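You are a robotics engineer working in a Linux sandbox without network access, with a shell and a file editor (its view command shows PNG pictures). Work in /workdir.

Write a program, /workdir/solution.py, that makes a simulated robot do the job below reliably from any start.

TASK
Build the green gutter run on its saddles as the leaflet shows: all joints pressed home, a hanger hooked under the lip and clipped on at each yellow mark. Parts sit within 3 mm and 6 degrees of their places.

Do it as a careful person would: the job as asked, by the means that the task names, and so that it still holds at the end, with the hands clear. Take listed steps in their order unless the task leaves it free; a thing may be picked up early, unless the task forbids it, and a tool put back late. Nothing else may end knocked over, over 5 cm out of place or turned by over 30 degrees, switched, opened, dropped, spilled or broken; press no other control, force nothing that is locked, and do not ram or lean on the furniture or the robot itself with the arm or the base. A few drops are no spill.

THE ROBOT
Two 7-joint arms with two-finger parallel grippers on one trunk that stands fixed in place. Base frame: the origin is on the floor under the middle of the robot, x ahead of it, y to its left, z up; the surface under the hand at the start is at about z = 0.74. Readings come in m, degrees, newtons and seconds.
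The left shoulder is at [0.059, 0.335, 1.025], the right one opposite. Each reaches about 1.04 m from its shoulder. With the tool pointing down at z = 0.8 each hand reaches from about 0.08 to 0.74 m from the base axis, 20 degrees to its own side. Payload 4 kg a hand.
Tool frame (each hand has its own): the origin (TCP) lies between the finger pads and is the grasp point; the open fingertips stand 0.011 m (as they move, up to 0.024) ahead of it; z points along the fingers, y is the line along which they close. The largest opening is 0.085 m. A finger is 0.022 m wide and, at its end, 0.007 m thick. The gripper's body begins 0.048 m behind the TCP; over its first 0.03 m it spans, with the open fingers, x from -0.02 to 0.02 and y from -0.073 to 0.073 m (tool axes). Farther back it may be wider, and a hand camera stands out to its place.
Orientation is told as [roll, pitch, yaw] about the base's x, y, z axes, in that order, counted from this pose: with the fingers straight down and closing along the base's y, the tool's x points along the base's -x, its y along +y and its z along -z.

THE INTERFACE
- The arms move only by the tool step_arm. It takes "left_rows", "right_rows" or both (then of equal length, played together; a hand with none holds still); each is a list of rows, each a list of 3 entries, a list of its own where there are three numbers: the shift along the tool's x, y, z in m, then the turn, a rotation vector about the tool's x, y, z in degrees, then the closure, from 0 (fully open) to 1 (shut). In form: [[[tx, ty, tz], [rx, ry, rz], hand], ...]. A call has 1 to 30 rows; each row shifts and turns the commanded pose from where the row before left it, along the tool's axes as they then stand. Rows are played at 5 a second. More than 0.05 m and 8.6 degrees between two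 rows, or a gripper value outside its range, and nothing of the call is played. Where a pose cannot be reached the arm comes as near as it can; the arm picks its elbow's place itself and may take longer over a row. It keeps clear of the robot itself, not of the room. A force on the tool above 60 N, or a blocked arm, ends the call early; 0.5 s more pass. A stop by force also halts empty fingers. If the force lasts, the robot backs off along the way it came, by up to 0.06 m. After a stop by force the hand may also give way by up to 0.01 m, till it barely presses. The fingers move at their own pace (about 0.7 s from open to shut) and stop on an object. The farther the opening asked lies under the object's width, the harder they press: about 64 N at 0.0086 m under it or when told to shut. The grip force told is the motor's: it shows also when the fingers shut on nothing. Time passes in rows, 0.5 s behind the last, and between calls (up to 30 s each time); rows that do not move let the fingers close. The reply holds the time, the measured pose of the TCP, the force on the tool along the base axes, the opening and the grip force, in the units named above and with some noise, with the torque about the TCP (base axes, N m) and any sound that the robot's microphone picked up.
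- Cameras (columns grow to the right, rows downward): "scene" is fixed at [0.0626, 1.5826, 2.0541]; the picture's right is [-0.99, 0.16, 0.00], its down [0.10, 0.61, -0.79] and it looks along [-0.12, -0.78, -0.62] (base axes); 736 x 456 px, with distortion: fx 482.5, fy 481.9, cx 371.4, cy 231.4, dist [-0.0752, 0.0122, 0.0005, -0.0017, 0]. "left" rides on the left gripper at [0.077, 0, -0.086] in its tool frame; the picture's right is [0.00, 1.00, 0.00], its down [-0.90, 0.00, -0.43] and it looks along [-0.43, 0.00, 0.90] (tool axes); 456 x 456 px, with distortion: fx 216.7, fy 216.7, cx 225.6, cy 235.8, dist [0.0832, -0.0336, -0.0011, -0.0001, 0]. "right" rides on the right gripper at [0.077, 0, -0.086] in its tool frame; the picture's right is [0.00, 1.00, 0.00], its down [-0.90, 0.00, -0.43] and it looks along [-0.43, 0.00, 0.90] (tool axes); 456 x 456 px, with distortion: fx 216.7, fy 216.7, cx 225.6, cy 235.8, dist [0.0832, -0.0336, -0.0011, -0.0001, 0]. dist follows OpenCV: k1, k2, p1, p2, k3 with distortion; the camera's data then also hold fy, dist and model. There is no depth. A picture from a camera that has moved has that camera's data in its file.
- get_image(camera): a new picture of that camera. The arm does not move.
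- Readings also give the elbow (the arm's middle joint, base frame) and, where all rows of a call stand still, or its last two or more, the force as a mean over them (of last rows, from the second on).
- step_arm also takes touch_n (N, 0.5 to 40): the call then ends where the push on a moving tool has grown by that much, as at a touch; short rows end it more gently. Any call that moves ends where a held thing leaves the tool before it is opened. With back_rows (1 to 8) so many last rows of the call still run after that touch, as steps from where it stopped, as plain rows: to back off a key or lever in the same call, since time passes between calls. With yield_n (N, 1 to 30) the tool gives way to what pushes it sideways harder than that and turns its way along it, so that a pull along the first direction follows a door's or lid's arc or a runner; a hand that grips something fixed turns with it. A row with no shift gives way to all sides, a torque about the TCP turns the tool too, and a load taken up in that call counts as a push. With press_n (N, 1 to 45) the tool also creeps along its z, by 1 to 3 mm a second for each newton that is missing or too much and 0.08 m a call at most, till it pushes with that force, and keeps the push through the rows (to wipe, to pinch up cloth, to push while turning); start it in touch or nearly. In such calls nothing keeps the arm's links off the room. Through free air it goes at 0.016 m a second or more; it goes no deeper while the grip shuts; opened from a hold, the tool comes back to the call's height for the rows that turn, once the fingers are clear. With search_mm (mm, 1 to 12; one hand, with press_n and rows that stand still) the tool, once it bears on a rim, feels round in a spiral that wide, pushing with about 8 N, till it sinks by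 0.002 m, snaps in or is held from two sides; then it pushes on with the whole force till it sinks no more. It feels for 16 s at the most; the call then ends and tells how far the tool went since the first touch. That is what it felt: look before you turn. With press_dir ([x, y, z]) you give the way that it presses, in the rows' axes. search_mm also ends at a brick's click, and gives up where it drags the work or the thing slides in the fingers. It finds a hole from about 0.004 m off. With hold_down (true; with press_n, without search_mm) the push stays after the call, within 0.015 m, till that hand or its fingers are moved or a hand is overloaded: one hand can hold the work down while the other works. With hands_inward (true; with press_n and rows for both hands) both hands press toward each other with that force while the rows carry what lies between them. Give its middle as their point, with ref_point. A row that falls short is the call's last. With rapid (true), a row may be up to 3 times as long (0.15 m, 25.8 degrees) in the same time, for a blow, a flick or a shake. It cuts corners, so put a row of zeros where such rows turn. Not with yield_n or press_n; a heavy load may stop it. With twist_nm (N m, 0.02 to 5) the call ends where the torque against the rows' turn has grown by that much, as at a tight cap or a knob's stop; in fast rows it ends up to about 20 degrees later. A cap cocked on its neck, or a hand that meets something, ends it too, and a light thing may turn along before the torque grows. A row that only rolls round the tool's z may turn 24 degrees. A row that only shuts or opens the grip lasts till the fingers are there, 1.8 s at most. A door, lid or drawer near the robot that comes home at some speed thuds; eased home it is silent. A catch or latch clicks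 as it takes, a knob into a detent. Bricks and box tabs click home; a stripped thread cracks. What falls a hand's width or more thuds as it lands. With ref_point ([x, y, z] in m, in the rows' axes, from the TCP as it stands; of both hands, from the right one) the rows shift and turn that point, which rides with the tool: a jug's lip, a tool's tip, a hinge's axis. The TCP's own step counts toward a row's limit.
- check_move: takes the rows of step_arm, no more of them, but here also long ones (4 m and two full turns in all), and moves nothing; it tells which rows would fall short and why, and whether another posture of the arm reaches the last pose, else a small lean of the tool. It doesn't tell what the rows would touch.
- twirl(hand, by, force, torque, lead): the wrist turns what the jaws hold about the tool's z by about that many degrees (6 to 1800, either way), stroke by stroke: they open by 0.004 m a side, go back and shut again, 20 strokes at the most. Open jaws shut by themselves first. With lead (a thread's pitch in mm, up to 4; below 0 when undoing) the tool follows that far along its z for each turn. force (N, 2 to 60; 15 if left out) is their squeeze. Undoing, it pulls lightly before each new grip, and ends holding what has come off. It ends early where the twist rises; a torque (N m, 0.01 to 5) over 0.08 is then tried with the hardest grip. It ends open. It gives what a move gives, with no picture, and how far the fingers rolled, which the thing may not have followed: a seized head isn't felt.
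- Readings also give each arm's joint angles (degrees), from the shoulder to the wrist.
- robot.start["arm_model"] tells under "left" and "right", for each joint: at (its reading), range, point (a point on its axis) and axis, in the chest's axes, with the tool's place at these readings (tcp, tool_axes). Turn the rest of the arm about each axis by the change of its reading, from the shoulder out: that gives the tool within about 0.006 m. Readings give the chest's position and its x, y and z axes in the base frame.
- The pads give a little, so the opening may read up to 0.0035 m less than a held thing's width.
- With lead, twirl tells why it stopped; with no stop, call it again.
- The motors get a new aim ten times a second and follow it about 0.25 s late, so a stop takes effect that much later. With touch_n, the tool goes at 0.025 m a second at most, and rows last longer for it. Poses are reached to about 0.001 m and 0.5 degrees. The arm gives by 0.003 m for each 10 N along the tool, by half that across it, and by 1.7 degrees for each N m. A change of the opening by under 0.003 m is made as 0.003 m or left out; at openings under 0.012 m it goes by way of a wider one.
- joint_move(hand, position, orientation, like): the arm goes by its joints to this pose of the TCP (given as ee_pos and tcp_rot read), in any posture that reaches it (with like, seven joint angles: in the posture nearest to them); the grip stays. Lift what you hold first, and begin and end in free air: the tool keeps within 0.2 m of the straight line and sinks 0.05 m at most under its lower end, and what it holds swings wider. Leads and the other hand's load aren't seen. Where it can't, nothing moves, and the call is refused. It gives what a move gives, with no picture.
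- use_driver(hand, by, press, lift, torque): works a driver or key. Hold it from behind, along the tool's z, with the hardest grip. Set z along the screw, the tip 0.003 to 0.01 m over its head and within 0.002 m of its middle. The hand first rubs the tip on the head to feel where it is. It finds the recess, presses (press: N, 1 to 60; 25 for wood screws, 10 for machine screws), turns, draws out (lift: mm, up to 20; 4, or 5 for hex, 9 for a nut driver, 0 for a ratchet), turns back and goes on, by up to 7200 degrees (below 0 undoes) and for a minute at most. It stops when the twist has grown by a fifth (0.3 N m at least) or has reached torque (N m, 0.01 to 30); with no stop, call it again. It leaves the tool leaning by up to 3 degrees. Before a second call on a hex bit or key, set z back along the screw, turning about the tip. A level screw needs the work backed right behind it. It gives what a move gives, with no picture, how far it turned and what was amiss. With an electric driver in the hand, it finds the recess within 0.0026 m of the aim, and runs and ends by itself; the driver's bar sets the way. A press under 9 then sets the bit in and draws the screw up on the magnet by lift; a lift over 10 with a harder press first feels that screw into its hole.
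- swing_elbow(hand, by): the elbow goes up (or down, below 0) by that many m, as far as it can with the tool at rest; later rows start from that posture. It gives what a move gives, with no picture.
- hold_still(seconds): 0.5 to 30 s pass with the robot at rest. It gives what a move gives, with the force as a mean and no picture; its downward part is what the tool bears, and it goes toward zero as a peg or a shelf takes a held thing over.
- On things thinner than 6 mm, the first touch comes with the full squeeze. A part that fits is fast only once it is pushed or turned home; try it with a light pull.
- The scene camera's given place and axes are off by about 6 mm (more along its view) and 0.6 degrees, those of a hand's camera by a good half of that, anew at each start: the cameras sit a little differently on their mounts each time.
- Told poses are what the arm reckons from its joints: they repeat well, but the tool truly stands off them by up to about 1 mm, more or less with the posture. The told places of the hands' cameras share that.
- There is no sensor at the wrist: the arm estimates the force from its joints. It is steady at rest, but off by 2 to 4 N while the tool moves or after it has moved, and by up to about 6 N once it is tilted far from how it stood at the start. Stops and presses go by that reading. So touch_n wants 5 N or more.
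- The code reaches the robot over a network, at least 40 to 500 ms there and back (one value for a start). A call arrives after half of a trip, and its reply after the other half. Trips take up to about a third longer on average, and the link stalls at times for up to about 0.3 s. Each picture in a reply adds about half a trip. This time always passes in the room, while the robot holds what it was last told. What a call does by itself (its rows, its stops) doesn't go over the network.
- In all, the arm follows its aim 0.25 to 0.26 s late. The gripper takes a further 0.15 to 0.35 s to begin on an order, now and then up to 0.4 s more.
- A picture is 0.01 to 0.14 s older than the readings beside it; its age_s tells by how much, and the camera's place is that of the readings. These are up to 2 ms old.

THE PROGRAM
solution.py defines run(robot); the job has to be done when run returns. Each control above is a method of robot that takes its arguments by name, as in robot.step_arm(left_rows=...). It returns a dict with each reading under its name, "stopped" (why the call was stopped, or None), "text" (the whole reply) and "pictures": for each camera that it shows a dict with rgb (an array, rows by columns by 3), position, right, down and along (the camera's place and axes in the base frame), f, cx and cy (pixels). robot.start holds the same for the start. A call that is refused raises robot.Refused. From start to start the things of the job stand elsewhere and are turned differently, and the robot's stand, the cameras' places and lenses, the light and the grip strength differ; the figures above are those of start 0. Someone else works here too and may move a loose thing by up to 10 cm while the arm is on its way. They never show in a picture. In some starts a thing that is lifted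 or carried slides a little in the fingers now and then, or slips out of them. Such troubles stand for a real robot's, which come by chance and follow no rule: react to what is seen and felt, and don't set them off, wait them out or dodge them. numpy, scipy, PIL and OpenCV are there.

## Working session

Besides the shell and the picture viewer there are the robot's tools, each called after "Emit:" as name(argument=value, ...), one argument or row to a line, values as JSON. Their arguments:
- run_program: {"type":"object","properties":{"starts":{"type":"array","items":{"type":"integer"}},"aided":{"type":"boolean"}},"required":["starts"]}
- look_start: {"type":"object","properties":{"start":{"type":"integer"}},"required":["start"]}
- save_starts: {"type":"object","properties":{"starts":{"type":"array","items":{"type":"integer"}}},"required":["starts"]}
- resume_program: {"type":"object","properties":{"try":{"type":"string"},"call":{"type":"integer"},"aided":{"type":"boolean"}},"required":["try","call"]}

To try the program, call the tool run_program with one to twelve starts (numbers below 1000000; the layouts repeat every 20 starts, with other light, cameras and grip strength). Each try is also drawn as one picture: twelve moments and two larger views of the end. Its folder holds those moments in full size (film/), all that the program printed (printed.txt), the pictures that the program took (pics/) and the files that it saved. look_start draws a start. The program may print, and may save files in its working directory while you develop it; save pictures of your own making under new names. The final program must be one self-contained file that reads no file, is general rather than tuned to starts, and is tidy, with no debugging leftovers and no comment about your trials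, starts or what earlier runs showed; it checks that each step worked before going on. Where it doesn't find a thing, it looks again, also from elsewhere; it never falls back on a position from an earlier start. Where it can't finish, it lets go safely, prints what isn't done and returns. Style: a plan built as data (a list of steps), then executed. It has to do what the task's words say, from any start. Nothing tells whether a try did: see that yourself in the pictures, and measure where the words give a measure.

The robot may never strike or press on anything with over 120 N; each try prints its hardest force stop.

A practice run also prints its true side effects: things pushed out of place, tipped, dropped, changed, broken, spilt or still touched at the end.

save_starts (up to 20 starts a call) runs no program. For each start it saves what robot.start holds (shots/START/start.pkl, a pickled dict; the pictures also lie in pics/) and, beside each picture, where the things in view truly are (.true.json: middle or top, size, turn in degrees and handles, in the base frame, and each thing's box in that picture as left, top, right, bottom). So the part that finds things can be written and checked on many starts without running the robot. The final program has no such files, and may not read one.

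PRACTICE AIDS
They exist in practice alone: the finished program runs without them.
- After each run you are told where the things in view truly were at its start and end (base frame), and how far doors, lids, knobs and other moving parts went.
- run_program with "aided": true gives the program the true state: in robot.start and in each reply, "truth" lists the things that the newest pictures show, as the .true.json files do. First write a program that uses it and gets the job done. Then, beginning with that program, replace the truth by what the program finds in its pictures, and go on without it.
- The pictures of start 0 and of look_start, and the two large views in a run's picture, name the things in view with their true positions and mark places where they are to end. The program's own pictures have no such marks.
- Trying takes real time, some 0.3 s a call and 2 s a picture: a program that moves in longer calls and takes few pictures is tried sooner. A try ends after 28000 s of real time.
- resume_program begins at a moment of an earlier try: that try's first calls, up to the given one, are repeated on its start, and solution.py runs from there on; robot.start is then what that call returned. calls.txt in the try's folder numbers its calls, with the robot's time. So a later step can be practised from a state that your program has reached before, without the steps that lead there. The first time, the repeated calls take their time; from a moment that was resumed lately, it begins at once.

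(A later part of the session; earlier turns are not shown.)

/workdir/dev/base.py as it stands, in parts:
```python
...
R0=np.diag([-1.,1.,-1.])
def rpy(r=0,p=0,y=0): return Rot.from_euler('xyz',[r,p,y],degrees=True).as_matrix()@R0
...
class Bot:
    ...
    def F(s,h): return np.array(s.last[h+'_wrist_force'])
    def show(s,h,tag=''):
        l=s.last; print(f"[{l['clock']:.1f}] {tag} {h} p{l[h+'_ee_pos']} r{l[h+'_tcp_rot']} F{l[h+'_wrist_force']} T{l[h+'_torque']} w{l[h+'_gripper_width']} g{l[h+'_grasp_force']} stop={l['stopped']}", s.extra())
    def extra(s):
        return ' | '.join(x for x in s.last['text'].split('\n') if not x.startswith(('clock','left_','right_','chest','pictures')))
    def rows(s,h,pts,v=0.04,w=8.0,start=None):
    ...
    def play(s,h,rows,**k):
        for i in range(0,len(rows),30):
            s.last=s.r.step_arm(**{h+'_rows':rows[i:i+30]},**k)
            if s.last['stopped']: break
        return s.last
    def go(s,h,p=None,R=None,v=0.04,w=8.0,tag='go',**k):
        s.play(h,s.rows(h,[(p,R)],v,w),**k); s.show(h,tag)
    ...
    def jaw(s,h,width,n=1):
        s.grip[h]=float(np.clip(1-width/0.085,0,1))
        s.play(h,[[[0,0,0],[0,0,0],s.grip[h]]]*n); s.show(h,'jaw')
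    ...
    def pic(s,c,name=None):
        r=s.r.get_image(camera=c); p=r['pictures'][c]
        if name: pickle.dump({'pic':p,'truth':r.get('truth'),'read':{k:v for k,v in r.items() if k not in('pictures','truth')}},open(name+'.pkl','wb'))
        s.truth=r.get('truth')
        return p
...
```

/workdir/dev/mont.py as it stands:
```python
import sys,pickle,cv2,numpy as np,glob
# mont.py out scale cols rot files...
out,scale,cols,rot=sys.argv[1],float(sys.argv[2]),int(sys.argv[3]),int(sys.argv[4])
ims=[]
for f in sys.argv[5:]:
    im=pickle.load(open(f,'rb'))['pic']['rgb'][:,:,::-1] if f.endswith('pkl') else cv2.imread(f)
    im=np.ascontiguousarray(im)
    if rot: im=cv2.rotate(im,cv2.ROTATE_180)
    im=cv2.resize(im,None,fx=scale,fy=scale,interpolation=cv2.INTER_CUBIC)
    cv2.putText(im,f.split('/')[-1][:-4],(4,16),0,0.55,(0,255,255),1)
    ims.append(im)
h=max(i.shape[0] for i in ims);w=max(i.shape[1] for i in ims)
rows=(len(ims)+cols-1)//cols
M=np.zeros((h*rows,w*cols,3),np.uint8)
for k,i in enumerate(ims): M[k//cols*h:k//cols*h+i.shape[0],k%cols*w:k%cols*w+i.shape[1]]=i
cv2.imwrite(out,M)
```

View /workdir/pics/m.png

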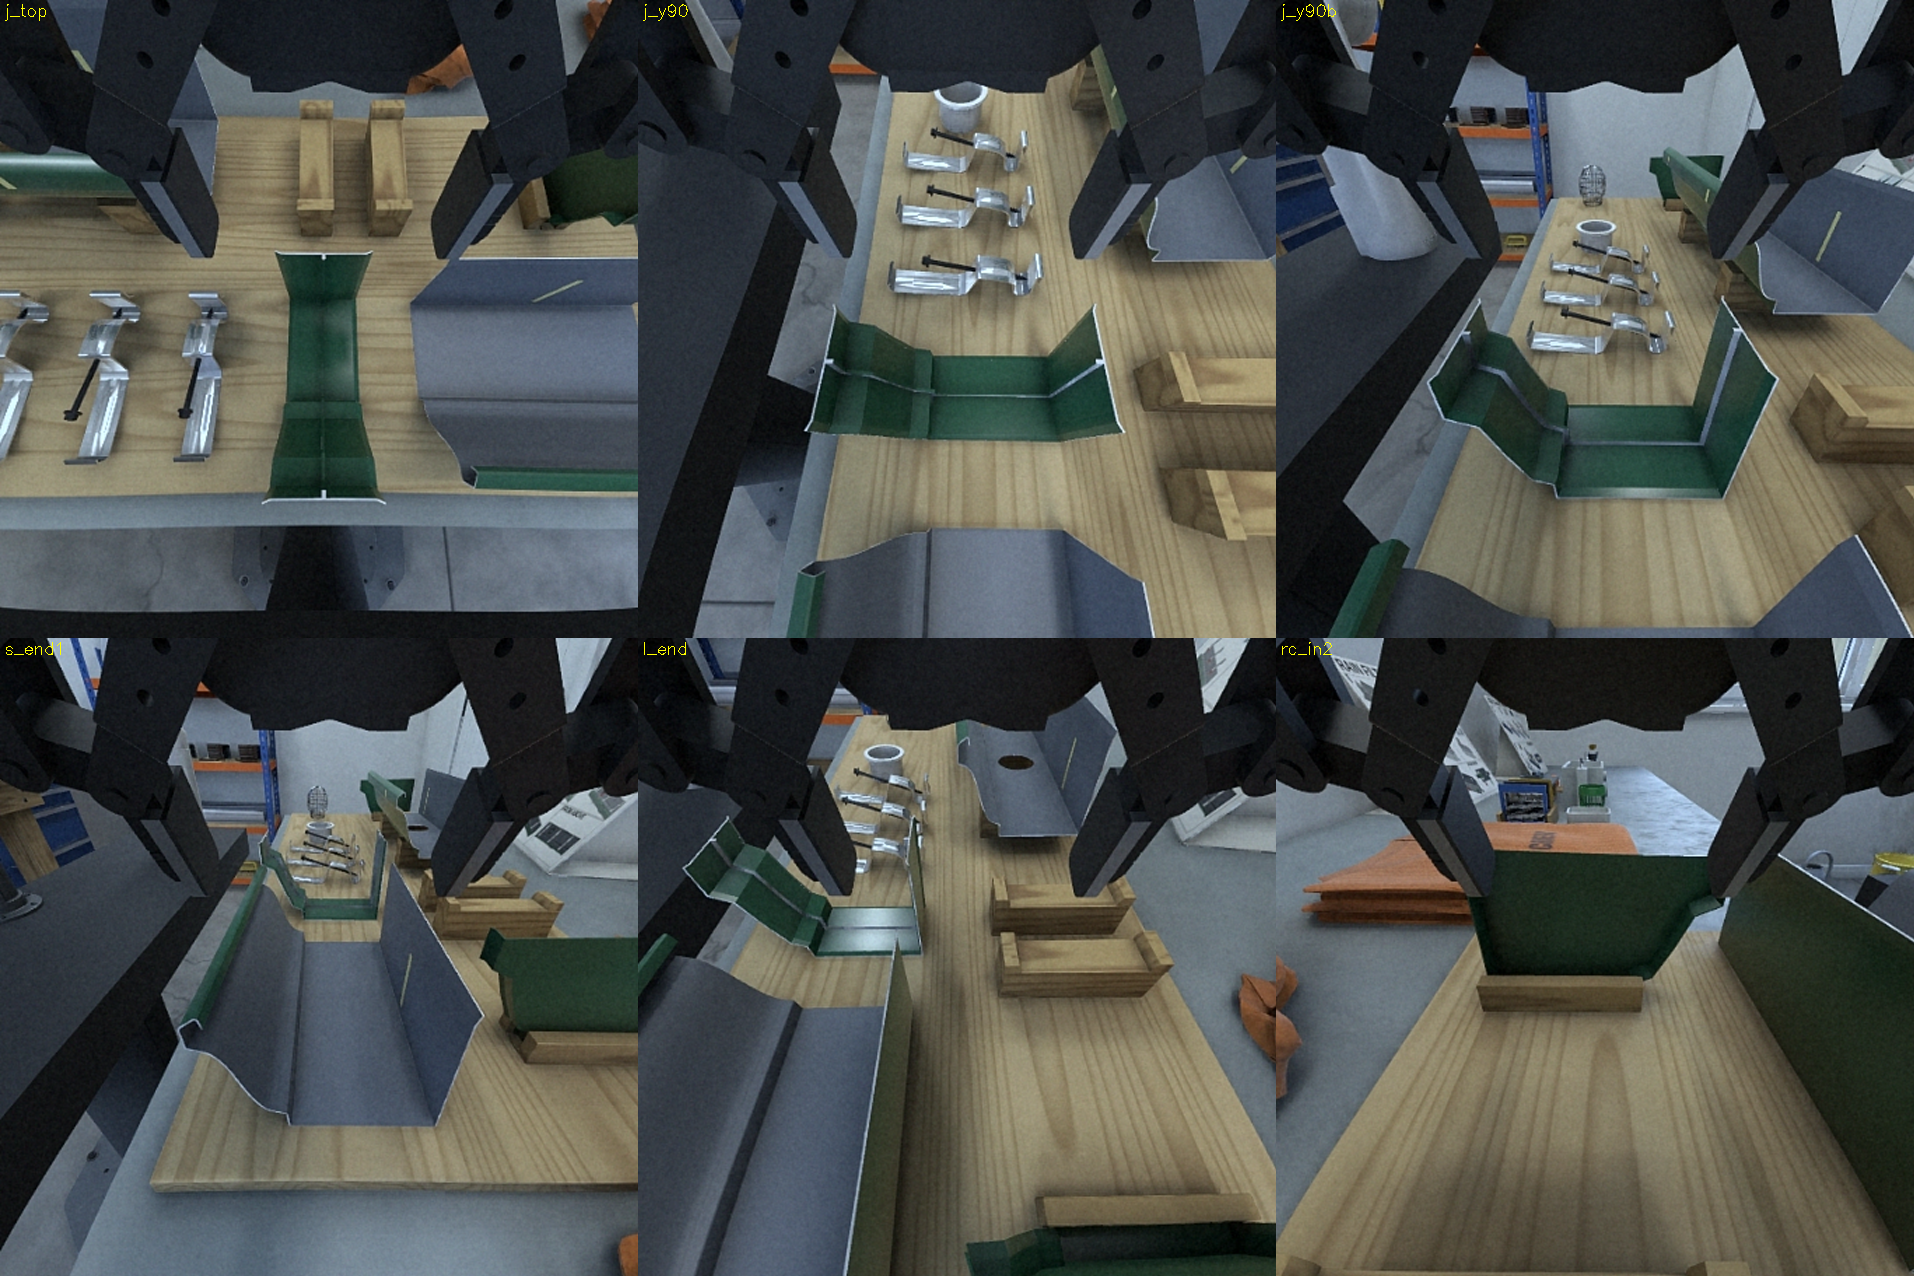

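View /workdir/pics/m2.png

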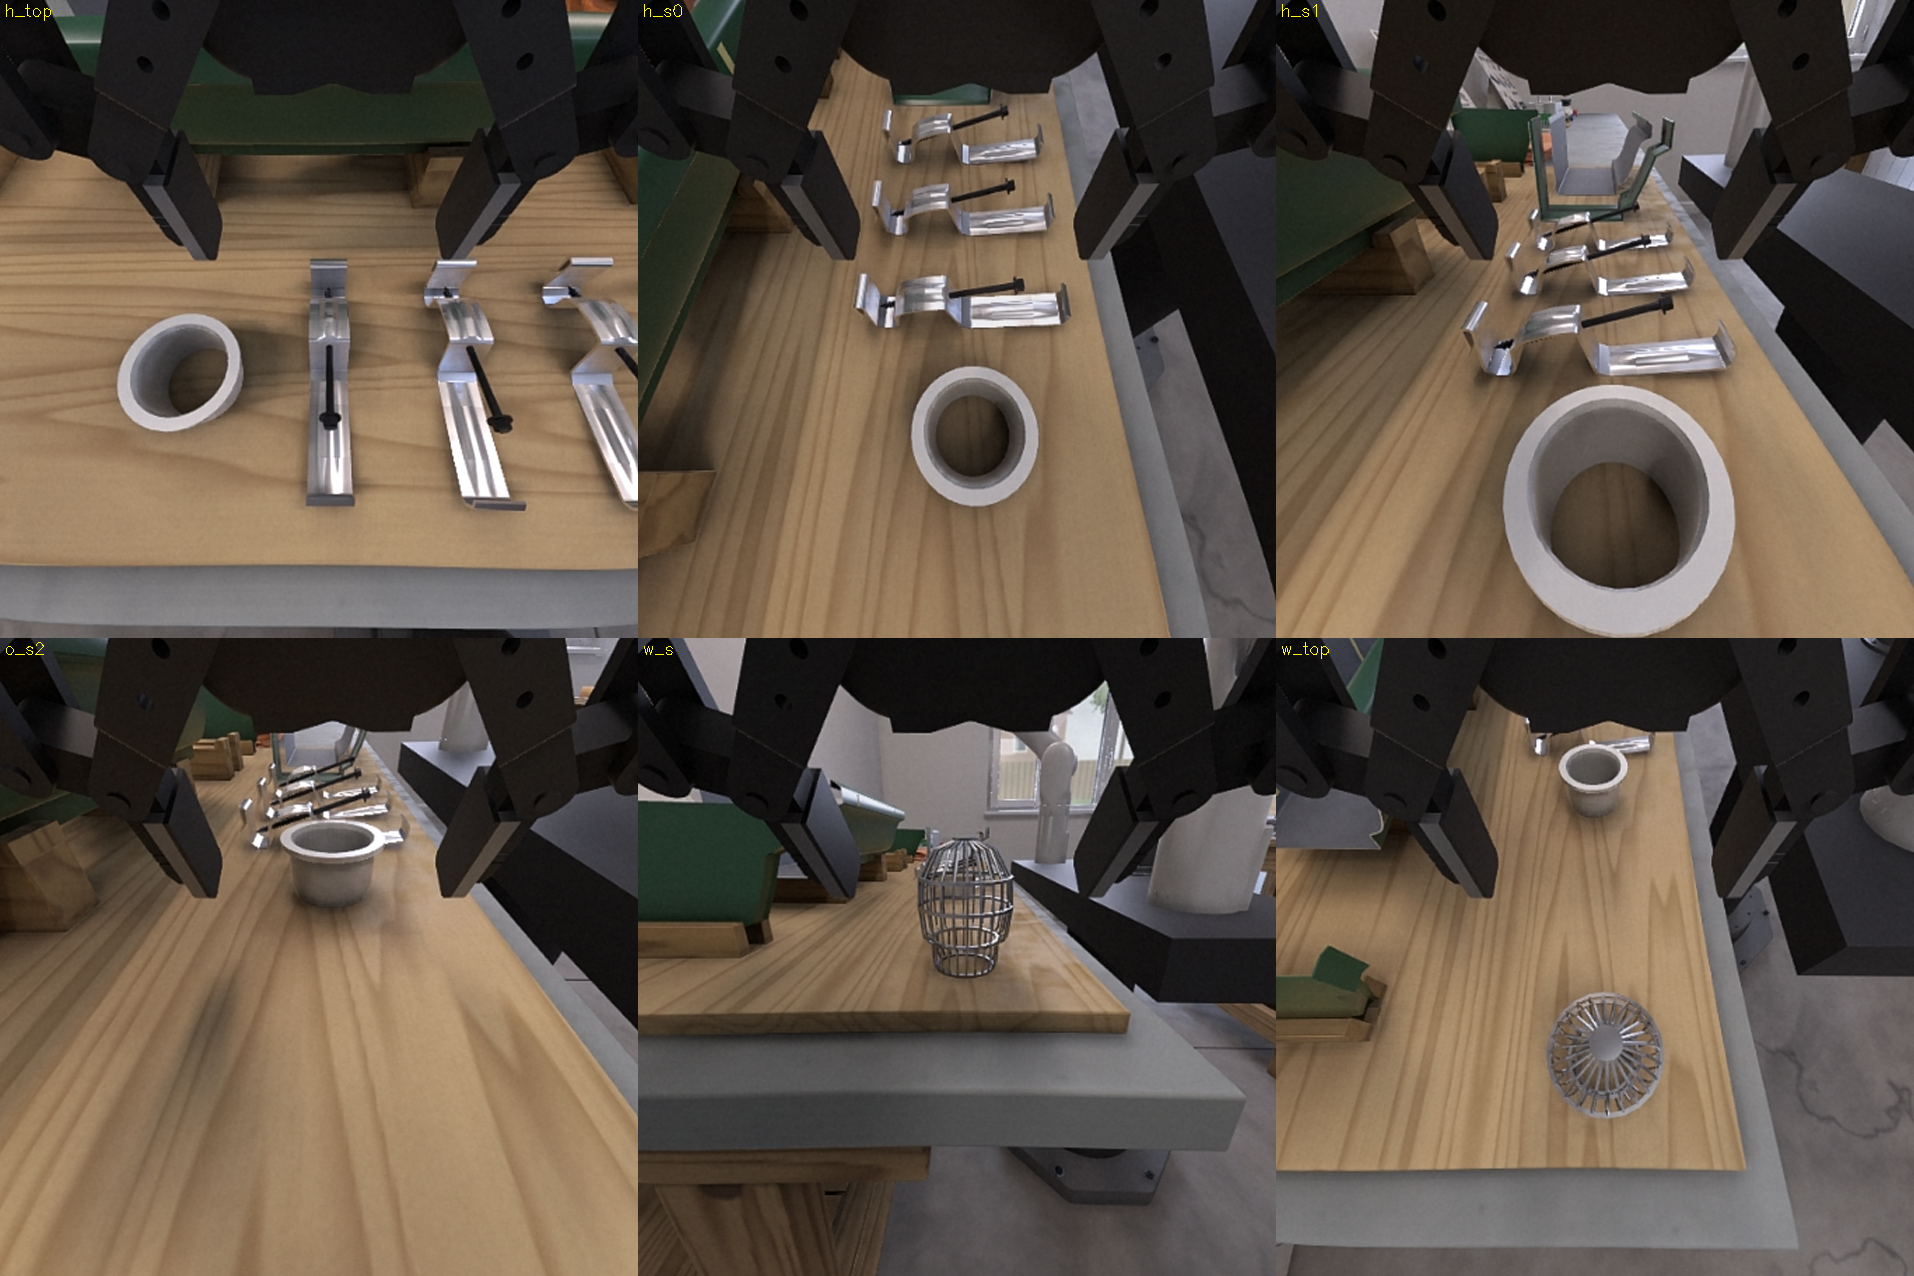

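```bash
cd /workdir; cat > dev/vis.py <<'E'
import numpy as np, cv2, pickle, glob
from scipy.spatial.transform import Rotation as Rot
from scipy.optimize import least_squares
from scipy.ndimage import map_coordinates
class View:
    def __init__(s,pic,fix=None):
        s.rgb=np.asarray(pic['rgb']); s.p0=np.array(pic['position'],float)
        s.R0=Rot.from_matrix(np.column_stack([pic['right'],pic['down'],pic['along']])).as_matrix()
        s.K=np.array([[pic['f'],0,pic['cx']],[0,pic.get('fy',pic['f']),pic['cy']],[0,0,1.]]); s.dist=np.array(pic.get('dist',np.zeros(5)),float)
        s.set(np.zeros(6) if fix is None else fix)
    def set(s,fix):
        s.p=s.p0+s.R0@fix[:3]; s.R=s.R0@Rot.from_rotvec(fix[3:6]).as_matrix()
        s.k=fix[6:9] if len(fix)>6 else np.zeros(3)
    def proj(s,X):
        c=(np.asarray(X)-s.p)@s.R; z=np.maximum(c[...,2],1e-3)
        x=c[...,0]/z;y=c[...,1]/z;r2=np.minimum(x*x+y*y,2.6);k1,k2,p1,p2,k3=s.dist
        g=1+r2*(k1+r2*(k2+r2*k3))
        u=x*g+2*p1*x*y+p2*(r2+2*x*x); v=y*g+p1*(r2+2*y*y)+2*p2*x*y
        return np.stack([u*s.K[0,0]*(1+s.k[0])+s.K[0,2]+s.k[1]*200,v*s.K[1,1]*(1+s.k[0])+s.K[1,2]+s.k[2]*200],-1)
    def ray(s,uv):
        K=s.K.copy(); K[0,0]*=1+s.k[0];K[1,1]*=1+s.k[0];K[0,2]+=s.k[1]*200;K[1,2]+=s.k[2]*200
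        n=cv2.undistortPointsIter(np.array(uv,float).reshape(-1,1,2),K,s.dist,None,None,(3,30,1e-9)).reshape(-1,2)
        return np.c_[n,np.ones(len(n))]@s.R.T
    def onplane(s,uv,z,ax=2):
        d=s.ray(uv); return s.p+d*((z-s.p[ax])/d[:,ax])[:,None]
    def sample(s,X,img=None,interp=cv2.INTER_LINEAR):
        uv=s.proj(X).astype(np.float32)
        return cv2.remap(s.rgb if img is None else img,uv[...,0],uv[...,1],interp)
def load(f,fix=None):
    d=pickle.load(open(f,'rb')); v=View(d['pic'],fix); v.d=d; v.name=f.split('/')[-1][:-4]; return v
def woodmask(rgb):
    f=cv2.GaussianBlur(rgb,(0,0),1).astype(np.float32)+1
    r,g,b=f[...,0],f[...,1],f[...,2]
    return ((r/b>1.22)&(r/g>1.0)&(r/g<1.5)&(g>45)).astype(np.uint8)
def calib(views,z,box,nk=6,verbose=True,fixz=True):
    xs=np.arange(box[0],box[1],0.001);ys=np.arange(box[2],box[3],0.001)
    fix=np.zeros(nk)
    for it,S in enumerate([10,4,2,2]):
        X=np.stack(list(np.meshgrid(xs,ys,indexing='ij'))+[np.full((len(xs),len(ys)),z)],-1)
        O=[]
        for v in views:
            v.set(fix); g=np.log(v.rgb.astype(np.float32).mean(2)+5)
            o=v.sample(X,g); m=v.sample(X,woodmask(v.rgb)*255)>250
            d=X-v.p; m&=(-d[...,2]/np.linalg.norm(d,axis=-1)>0.55)
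            o=cv2.GaussianBlur(o,(0,0),1.0)-cv2.GaussianBlur(o,(0,0),3.0)
            O.append((o,cv2.erode(m.astype(np.uint8),np.ones((41,41)),borderValue=0)))
        M=[];h=15
        for i in range(len(views)):
            gx,gy=np.gradient(O[i][0])
            for j in range(i):
                ok=(O[i][1]&O[j][1])
                for a in range(30,len(xs)-30,12):
                    for c in range(30,len(ys)-30,12):
                        if not ok[a,c]: continue
                        T=O[i][0][a-h:a+h+1,c-h:c+h+1]
                        r=cv2.matchTemplate(O[j][0][a-h-S:a+h+S+1,c-h-S:c+h+S+1],T,cv2.TM_CCOEFF_NORMED)
                        k=np.unravel_index(r.argmax(),r.shape)
                        if r[k]<0.7 or min(k)==0 or max(k)==2*S: continue
                        q=r[k[0]-1:k[0]+2,k[1]-1:k[1]+2].astype(float)
                        gr=np.array([q[2,1]-q[0,1],q[1,2]-q[1,0]])/2
                        H=-np.array([[q[2,1]+q[0,1]-2*q[1,1],(q[2,2]+q[0,0]-q[2,0]-q[0,2])/4],[0,q[1,2]+q[1,0]-2*q[1,1]]]);H[1,0]=H[0,1]
                        if np.linalg.eigvalsh(H)[0]<=1e-3: continue
                        d=np.array(k)-S+np.linalg.solve(H,gr)
                        L=np.linalg.cholesky(H/np.trace(H)).T
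                        M.append((i,j,views[i].proj(X[a,c]),views[j].proj(X[a,c]+np.r_[d*0.001,0]),L))
        I=np.array([m[0] for m in M]);J=np.array([m[1] for m in M]);U=np.array([m[2] for m in M]);V=np.array([m[3] for m in M]);L=np.array([m[4] for m in M])
        def res(x):
            A=np.zeros((len(M),3));B=A.copy()
            zz=z if fixz else x[-1]
            for k,v in enumerate(views):
                v.set(x[:nk])
                if (I==k).any(): A[I==k]=v.onplane(U[I==k],zz)
                if (J==k).any(): B[J==k]=v.onplane(V[J==k],zz)
            return np.r_[np.einsum('nij,nj->ni',L,(A-B)[:,:2]).ravel()*1000,x[:nk]*30]
        r=least_squares(res,np.r_[fix,z],loss='cauchy',f_scale=0.3 if it else 1.0,x_scale=0.001)
        fix=r.x[:nk]; z=r.x[-1]
        if verbose: print(it,len(M),np.round(fix*1000,2),round(z,4),'med',np.median(np.abs(r.fun)).round(3))
    for v in views: v.set(fix)
    return fix,z
E
cat > dev/c1.py <<'E'
from vis import *
d='/workdir/runs/004_start7/'
Rn='j_top j_y90 j_y90b s_end0 rc_out rc_top sad_top l_end rc_in rc_in2'.split()
Ln='h_top h_s0 h_s1 o_s1 o_s2 w_top lc_top l_end2 l_top'.split()
out={}
for h,N in(('right',Rn),('left',Ln)):
    V=[load(d+n+'.pkl') for n in N]
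    calib(V,0.752,(0.25,0.65,-0.32,0.62),nk=9,fixz=False)
    calib(V,0.752,(0.25,0.65,-0.32,0.62),fixz=False)
    out[h]=calib(V,0.752,(0.25,0.65,-0.32,0.62))[0]
pickle.dump(out,open('/workdir/dev/fix7.pkl','wb'))
E
cd dev; time python3 c1.py | grep '^[03]'
```

```text
0 717 [ 0.68  0.3   0.78 -3.74 -3.29 -6.88 -2.72 -3.23 -1.86] 0.7528 med 0.15
3 472 [ 1.39  0.38  1.38 -2.72 -5.27 -6.06 -2.06 -1.08 -3.45] 0.7519 med 0.064
0 717 [ 1.06  0.38 -0.1  -5.07 -1.82 -8.22] 0.7528 med 0.15
3 465 [ 1.53  0.93  0.62 -4.29 -4.84 -6.85] 0.7524 med 0.067
0 717 [ 0.94 -0.33  0.49 -5.98 -1.03 -8.55] 0.752 med 0.147
3 466 [ 1.45  0.53  0.86 -4.84 -4.4  -6.91] 0.752 med 0.066
0 906 [ 1.35  1.33  0.41  1.49  7.31  0.65  2.44 -1.01 -3.39] 0.7514 med 0.074
3 996 [ 1.68  1.36  1.61  3.62  7.92  1.02 -1.07 -0.8  -6.89] 0.7512 med 0.048
0 906 [1.57 2.35 0.37 1.15 7.81 0.19] 0.7521 med 0.078
3 975 [1.78 2.46 0.62 1.01 7.91 0.28] 0.752 med 0.049
0 906 [1.54 2.26 0.47 1.1  7.82 0.19] 0.752 med 0.078
3 974 [1.78 2.46 0.62 1.01 7.91 0.28] 0.752 med 0.049
real	0m17.755s
user	0m18.608s
sys	0m2.117s
```

```bash
cd /workdir/dev; cat > plane.py <<'E'
from vis import *
def rect(v,O,U,W,ur,wr,s=6,step=10,lines=None,gain=1.0,label=None):
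    """orthophoto on plane O+u*U+w*W, ranges in mm, w up"""
    us=np.arange(ur[0],ur[1],1/s);ws=np.arange(wr[1],wr[0],-1/s)
    uu,ww=np.meshgrid(us,ws)
    X=np.array(O)+uu[...,None]*np.array(U)/1000+ww[...,None]*np.array(W)/1000
    im=v.sample(X,interp=cv2.INTER_CUBIC)[:,:,::-1]
    im=(255*(im/255.)**(1/gain)).astype(np.uint8).copy()
    ov=im.copy()
    for u in range(int(np.ceil(ur[0]/step))*step,ur[1],step):
        x=int(round((u-ur[0])*s)); cv2.line(ov,(x,0),(x,len(ws)),(0,255,255),1)
    for w in range(int(np.ceil(wr[0]/step))*step,wr[1],step):
        y=int(round((wr[1]-w)*s)); cv2.line(ov,(0,y),(len(us),y),(0,255,255),1)
    im=cv2.addWeighted(im,0.8,ov,0.2,0)
    for u in range(int(np.ceil(ur[0]/step))*step,ur[1],step): cv2.putText(im,str(u),(int((u-ur[0])*s)+1,len(ws)-3),0,0.38,(0,255,255),1)
    for w in range(int(np.ceil(wr[0]/step))*step,wr[1],step): cv2.putText(im,str(w),(1,int((wr[1]-w)*s)-2),0,0.38,(0,255,255),1)
    for l in lines or []:
        l=np.array(l,float); cv2.polylines(im,[np.round(np.c_[(l[:,0]-ur[0])*s,(wr[1]-l[:,1])*s]*16).astype(np.int32)],False,(0,0,255),1,cv2.LINE_AA,4)
    cv2.putText(im,label or v.name,(30,14),0,0.5,(255,255,255),1)
    return im
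def tile(ims,cols,out='/workdir/pics/m.png'):
    h=max(i.shape[0] for i in ims);w=max(i.shape[1] for i in ims);rows=(len(ims)+cols-1)//cols
    M=np.zeros((h*rows,w*cols,3),np.uint8)
    for k,i in enumerate(ims): M[k//cols*h:k//cols*h+i.shape[0],k%cols*w:k%cols*w+i.shape[1]]=i
    cv2.imwrite(out,M)
E
cat > m1.py <<'E'
from plane import *
d='/workdir/runs/004_start7/';F=pickle.load(open('fix7.pkl','rb'))
R=lambda n:load(d+n+'.pkl',F['right']);L=lambda n:load(d+n+'.pkl',F['left'])
X=[1,0,0];Z=[0,0,1]
tile([rect(R('s_end1'),[0.357,-0.275,0.752],X,Z,(-75,75),(-8,102),gain=1.4),
rect(R('j_y90b'),[0.357,-0.036,0.752],X,Z,(-75,75),(-8,102),gain=1.4),
rect(R('j_y90b'),[0.357,-0.007,0.752],X,Z,(-75,75),(-8,102),gain=1.4),
rect(L('h_s1'),[0.357,0.251,0.752],X,Z,(-75,75),(-8,62),gain=1.2),
],2)
E
python3 m1.py
```

```text
(no output)
```

View /workdir/pics/m.png

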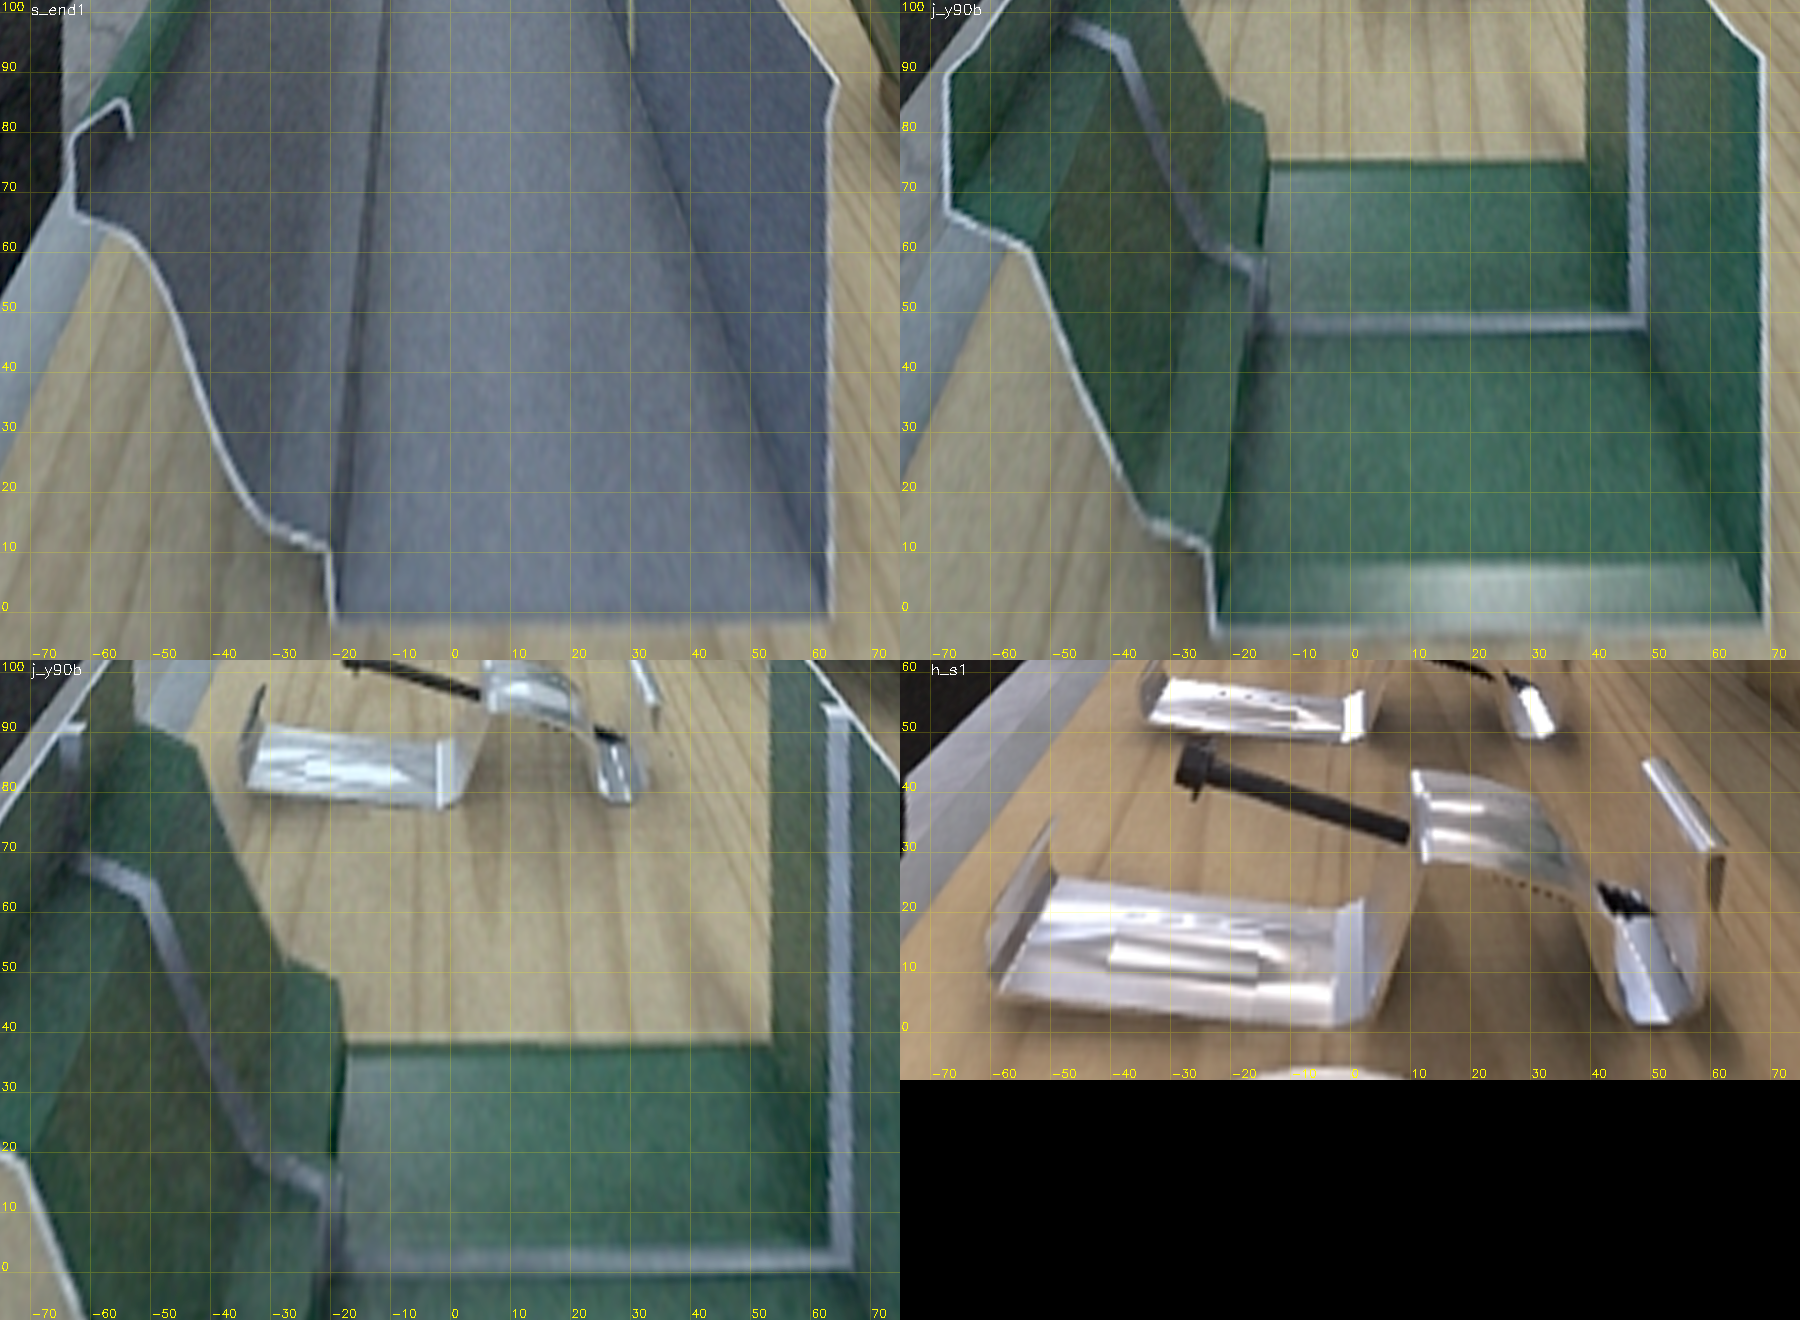

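```bash
cd /workdir/dev; cat > m2.py <<'E'
from plane import *
d='/workdir/runs/004_start7/';F=pickle.load(open('fix7.pkl','rb'))
R=lambda n:load(d+n+'.pkl',F['right']);L=lambda n:load(d+n+'.pkl',F['left'])
X=[1,0,0];Y=[0,1,0];Z=[0,0,1]
tile([rect(L('l_top'),[0.52,0.25,0.789],Y,X,(-130,170),(-70,80),s=3,gain=1.4),
rect(L('l_top'),[0.583,0.25,0.788],Y,Z,(-130,170),(-10,110),s=3,gain=1.4),
rect(R('sad_top'),[0.52,0.25,0.797],Y,X,(-440,-140),(-70,80),s=3,gain=1.2),
rect(R('j_top'),[0.42,-0.18,0.752],Y,Z,(-100,200),(-10,110),s=3,gain=1.4),
rect(R('rc_top'),[0.52,0.25,0.847],Y,X,(-560,-360),(-80,80),s=3,gain=1.6),
rect(L('lc_top'),[0.52,0.25,0.847],Y,X,(160,360),(-80,80),s=3,gain=1.6),
],2)
E
python3 m2.py; cd ..; d=runs/004_start7; python3 dev/mont.py pics/m2.png 1.3 3 1 $d/{rc_out,rc_in,leaf}.pkl
```

```text
(no output)
```

View /workdir/pics/m.png

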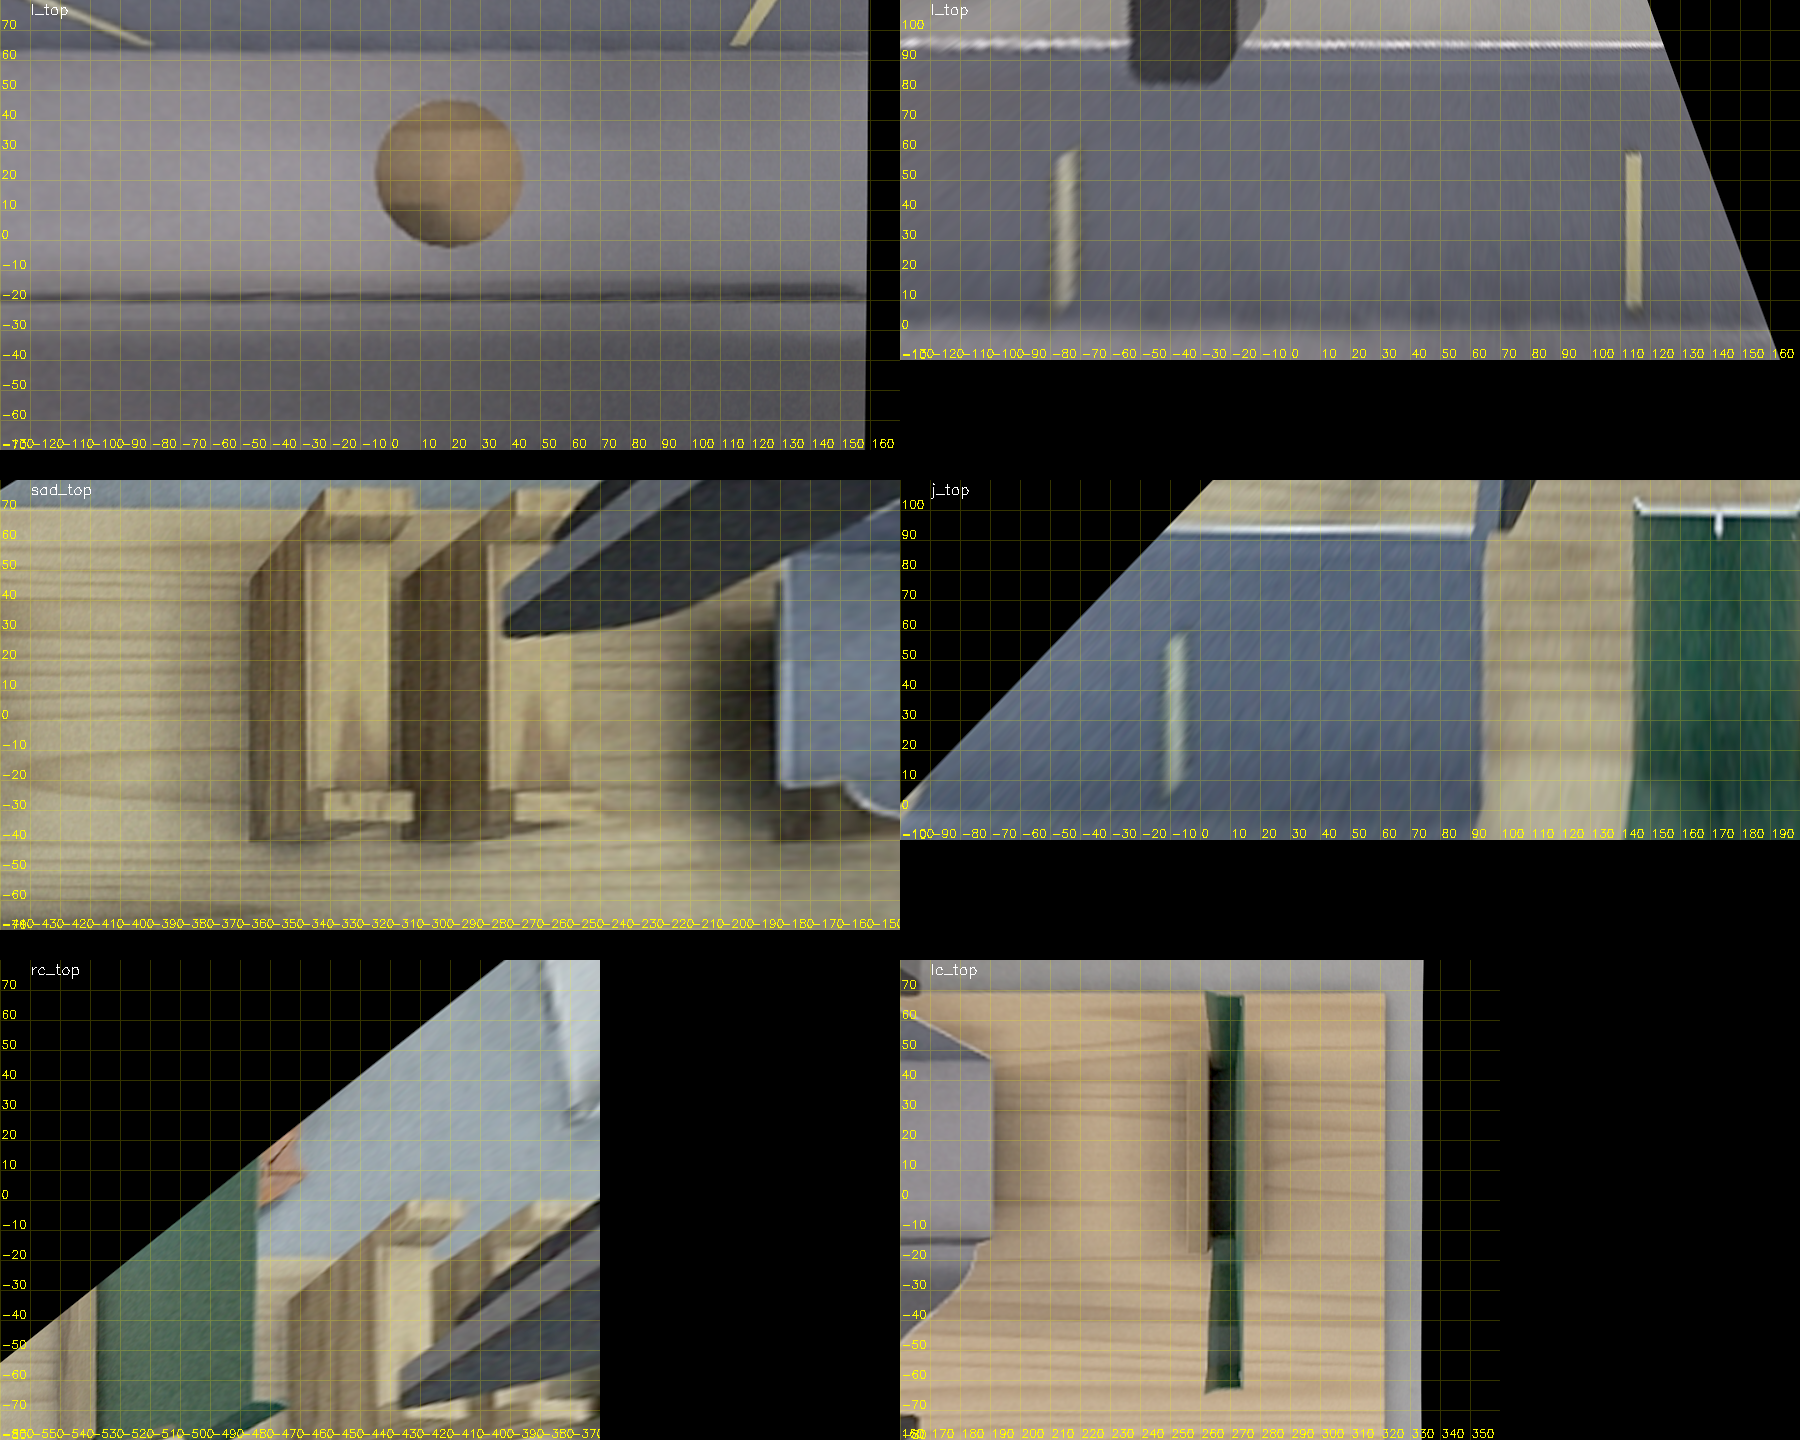

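View /workdir/pics/m2.png

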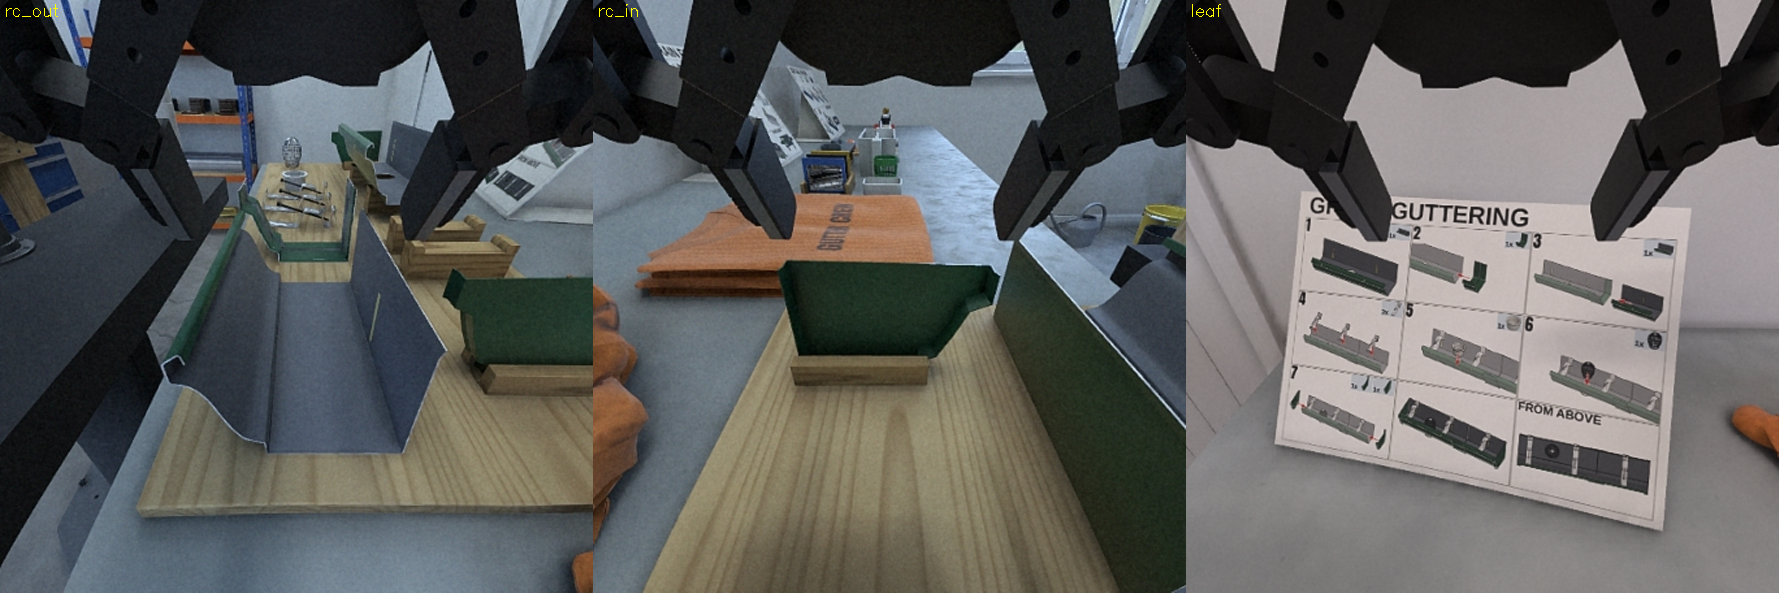

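```bash
cd /workdir
cat > dev/e3.py <<'E'
def tr(b,*names):
    for t in b.truth or []:
        if any(n in t['name'] for n in names): print('    ',t['name'],t['centre'],t.get('yaw'),t.get('tilt'),t.get('foot_top_z'),t.get('now',''))
G=np.array([0.52,0.25,0.788])
def P(x,y,z): return G+np.array([x,y,z])/1000
def run(robot):
    b=Bot(robot)
    b.go('left',P(63,40,160),rpy(0,0,-90)); b.jaw('left',0.03)
    b.go('left',P(63,40,60),v=0.02); b.jaw('left',0)
    jx=-163+67; jy=-256-13
    b.go('right',P(jx,jy,120),rpy(0,0,90)); b.jaw('right',0.03)
    b.go('right',P(jx,jy,-36+60),v=0.02); b.pic('right','a0'); b.jaw('right',0)
    b.pic('right','a1'); tr(b,'joiner','long')
    b.go('right',P(jx,jy,110),v=0.02)
    b.go('right',P(65.5,-160-13-38,110),v=0.02)
    b.go('right',P(65.5,-160-13-38,60-4),v=0.01)
    b.pic('right','a2'); b.pic('left','a3'); tr(b,'joiner','long')
    for i in range(14):
        b.play('right',[[[-0.003,0,0],[0,0,0],1]]+[[[0,0,0],[0,0,0],1]]*2); b.show('right',f'push{i}')
        if abs(b.F('right')[1])>45: break
    b.show('left')
    b.pic('right','a4'); b.pic('left','a5'); tr(b,'joiner','long')
E
sed -i "s/'chest','pictures')/'chest','pictures','left joints','right joints')/" dev/base.py
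cat dev/base.py dev/e3.py > solution.py
```

```text
(no output)
```

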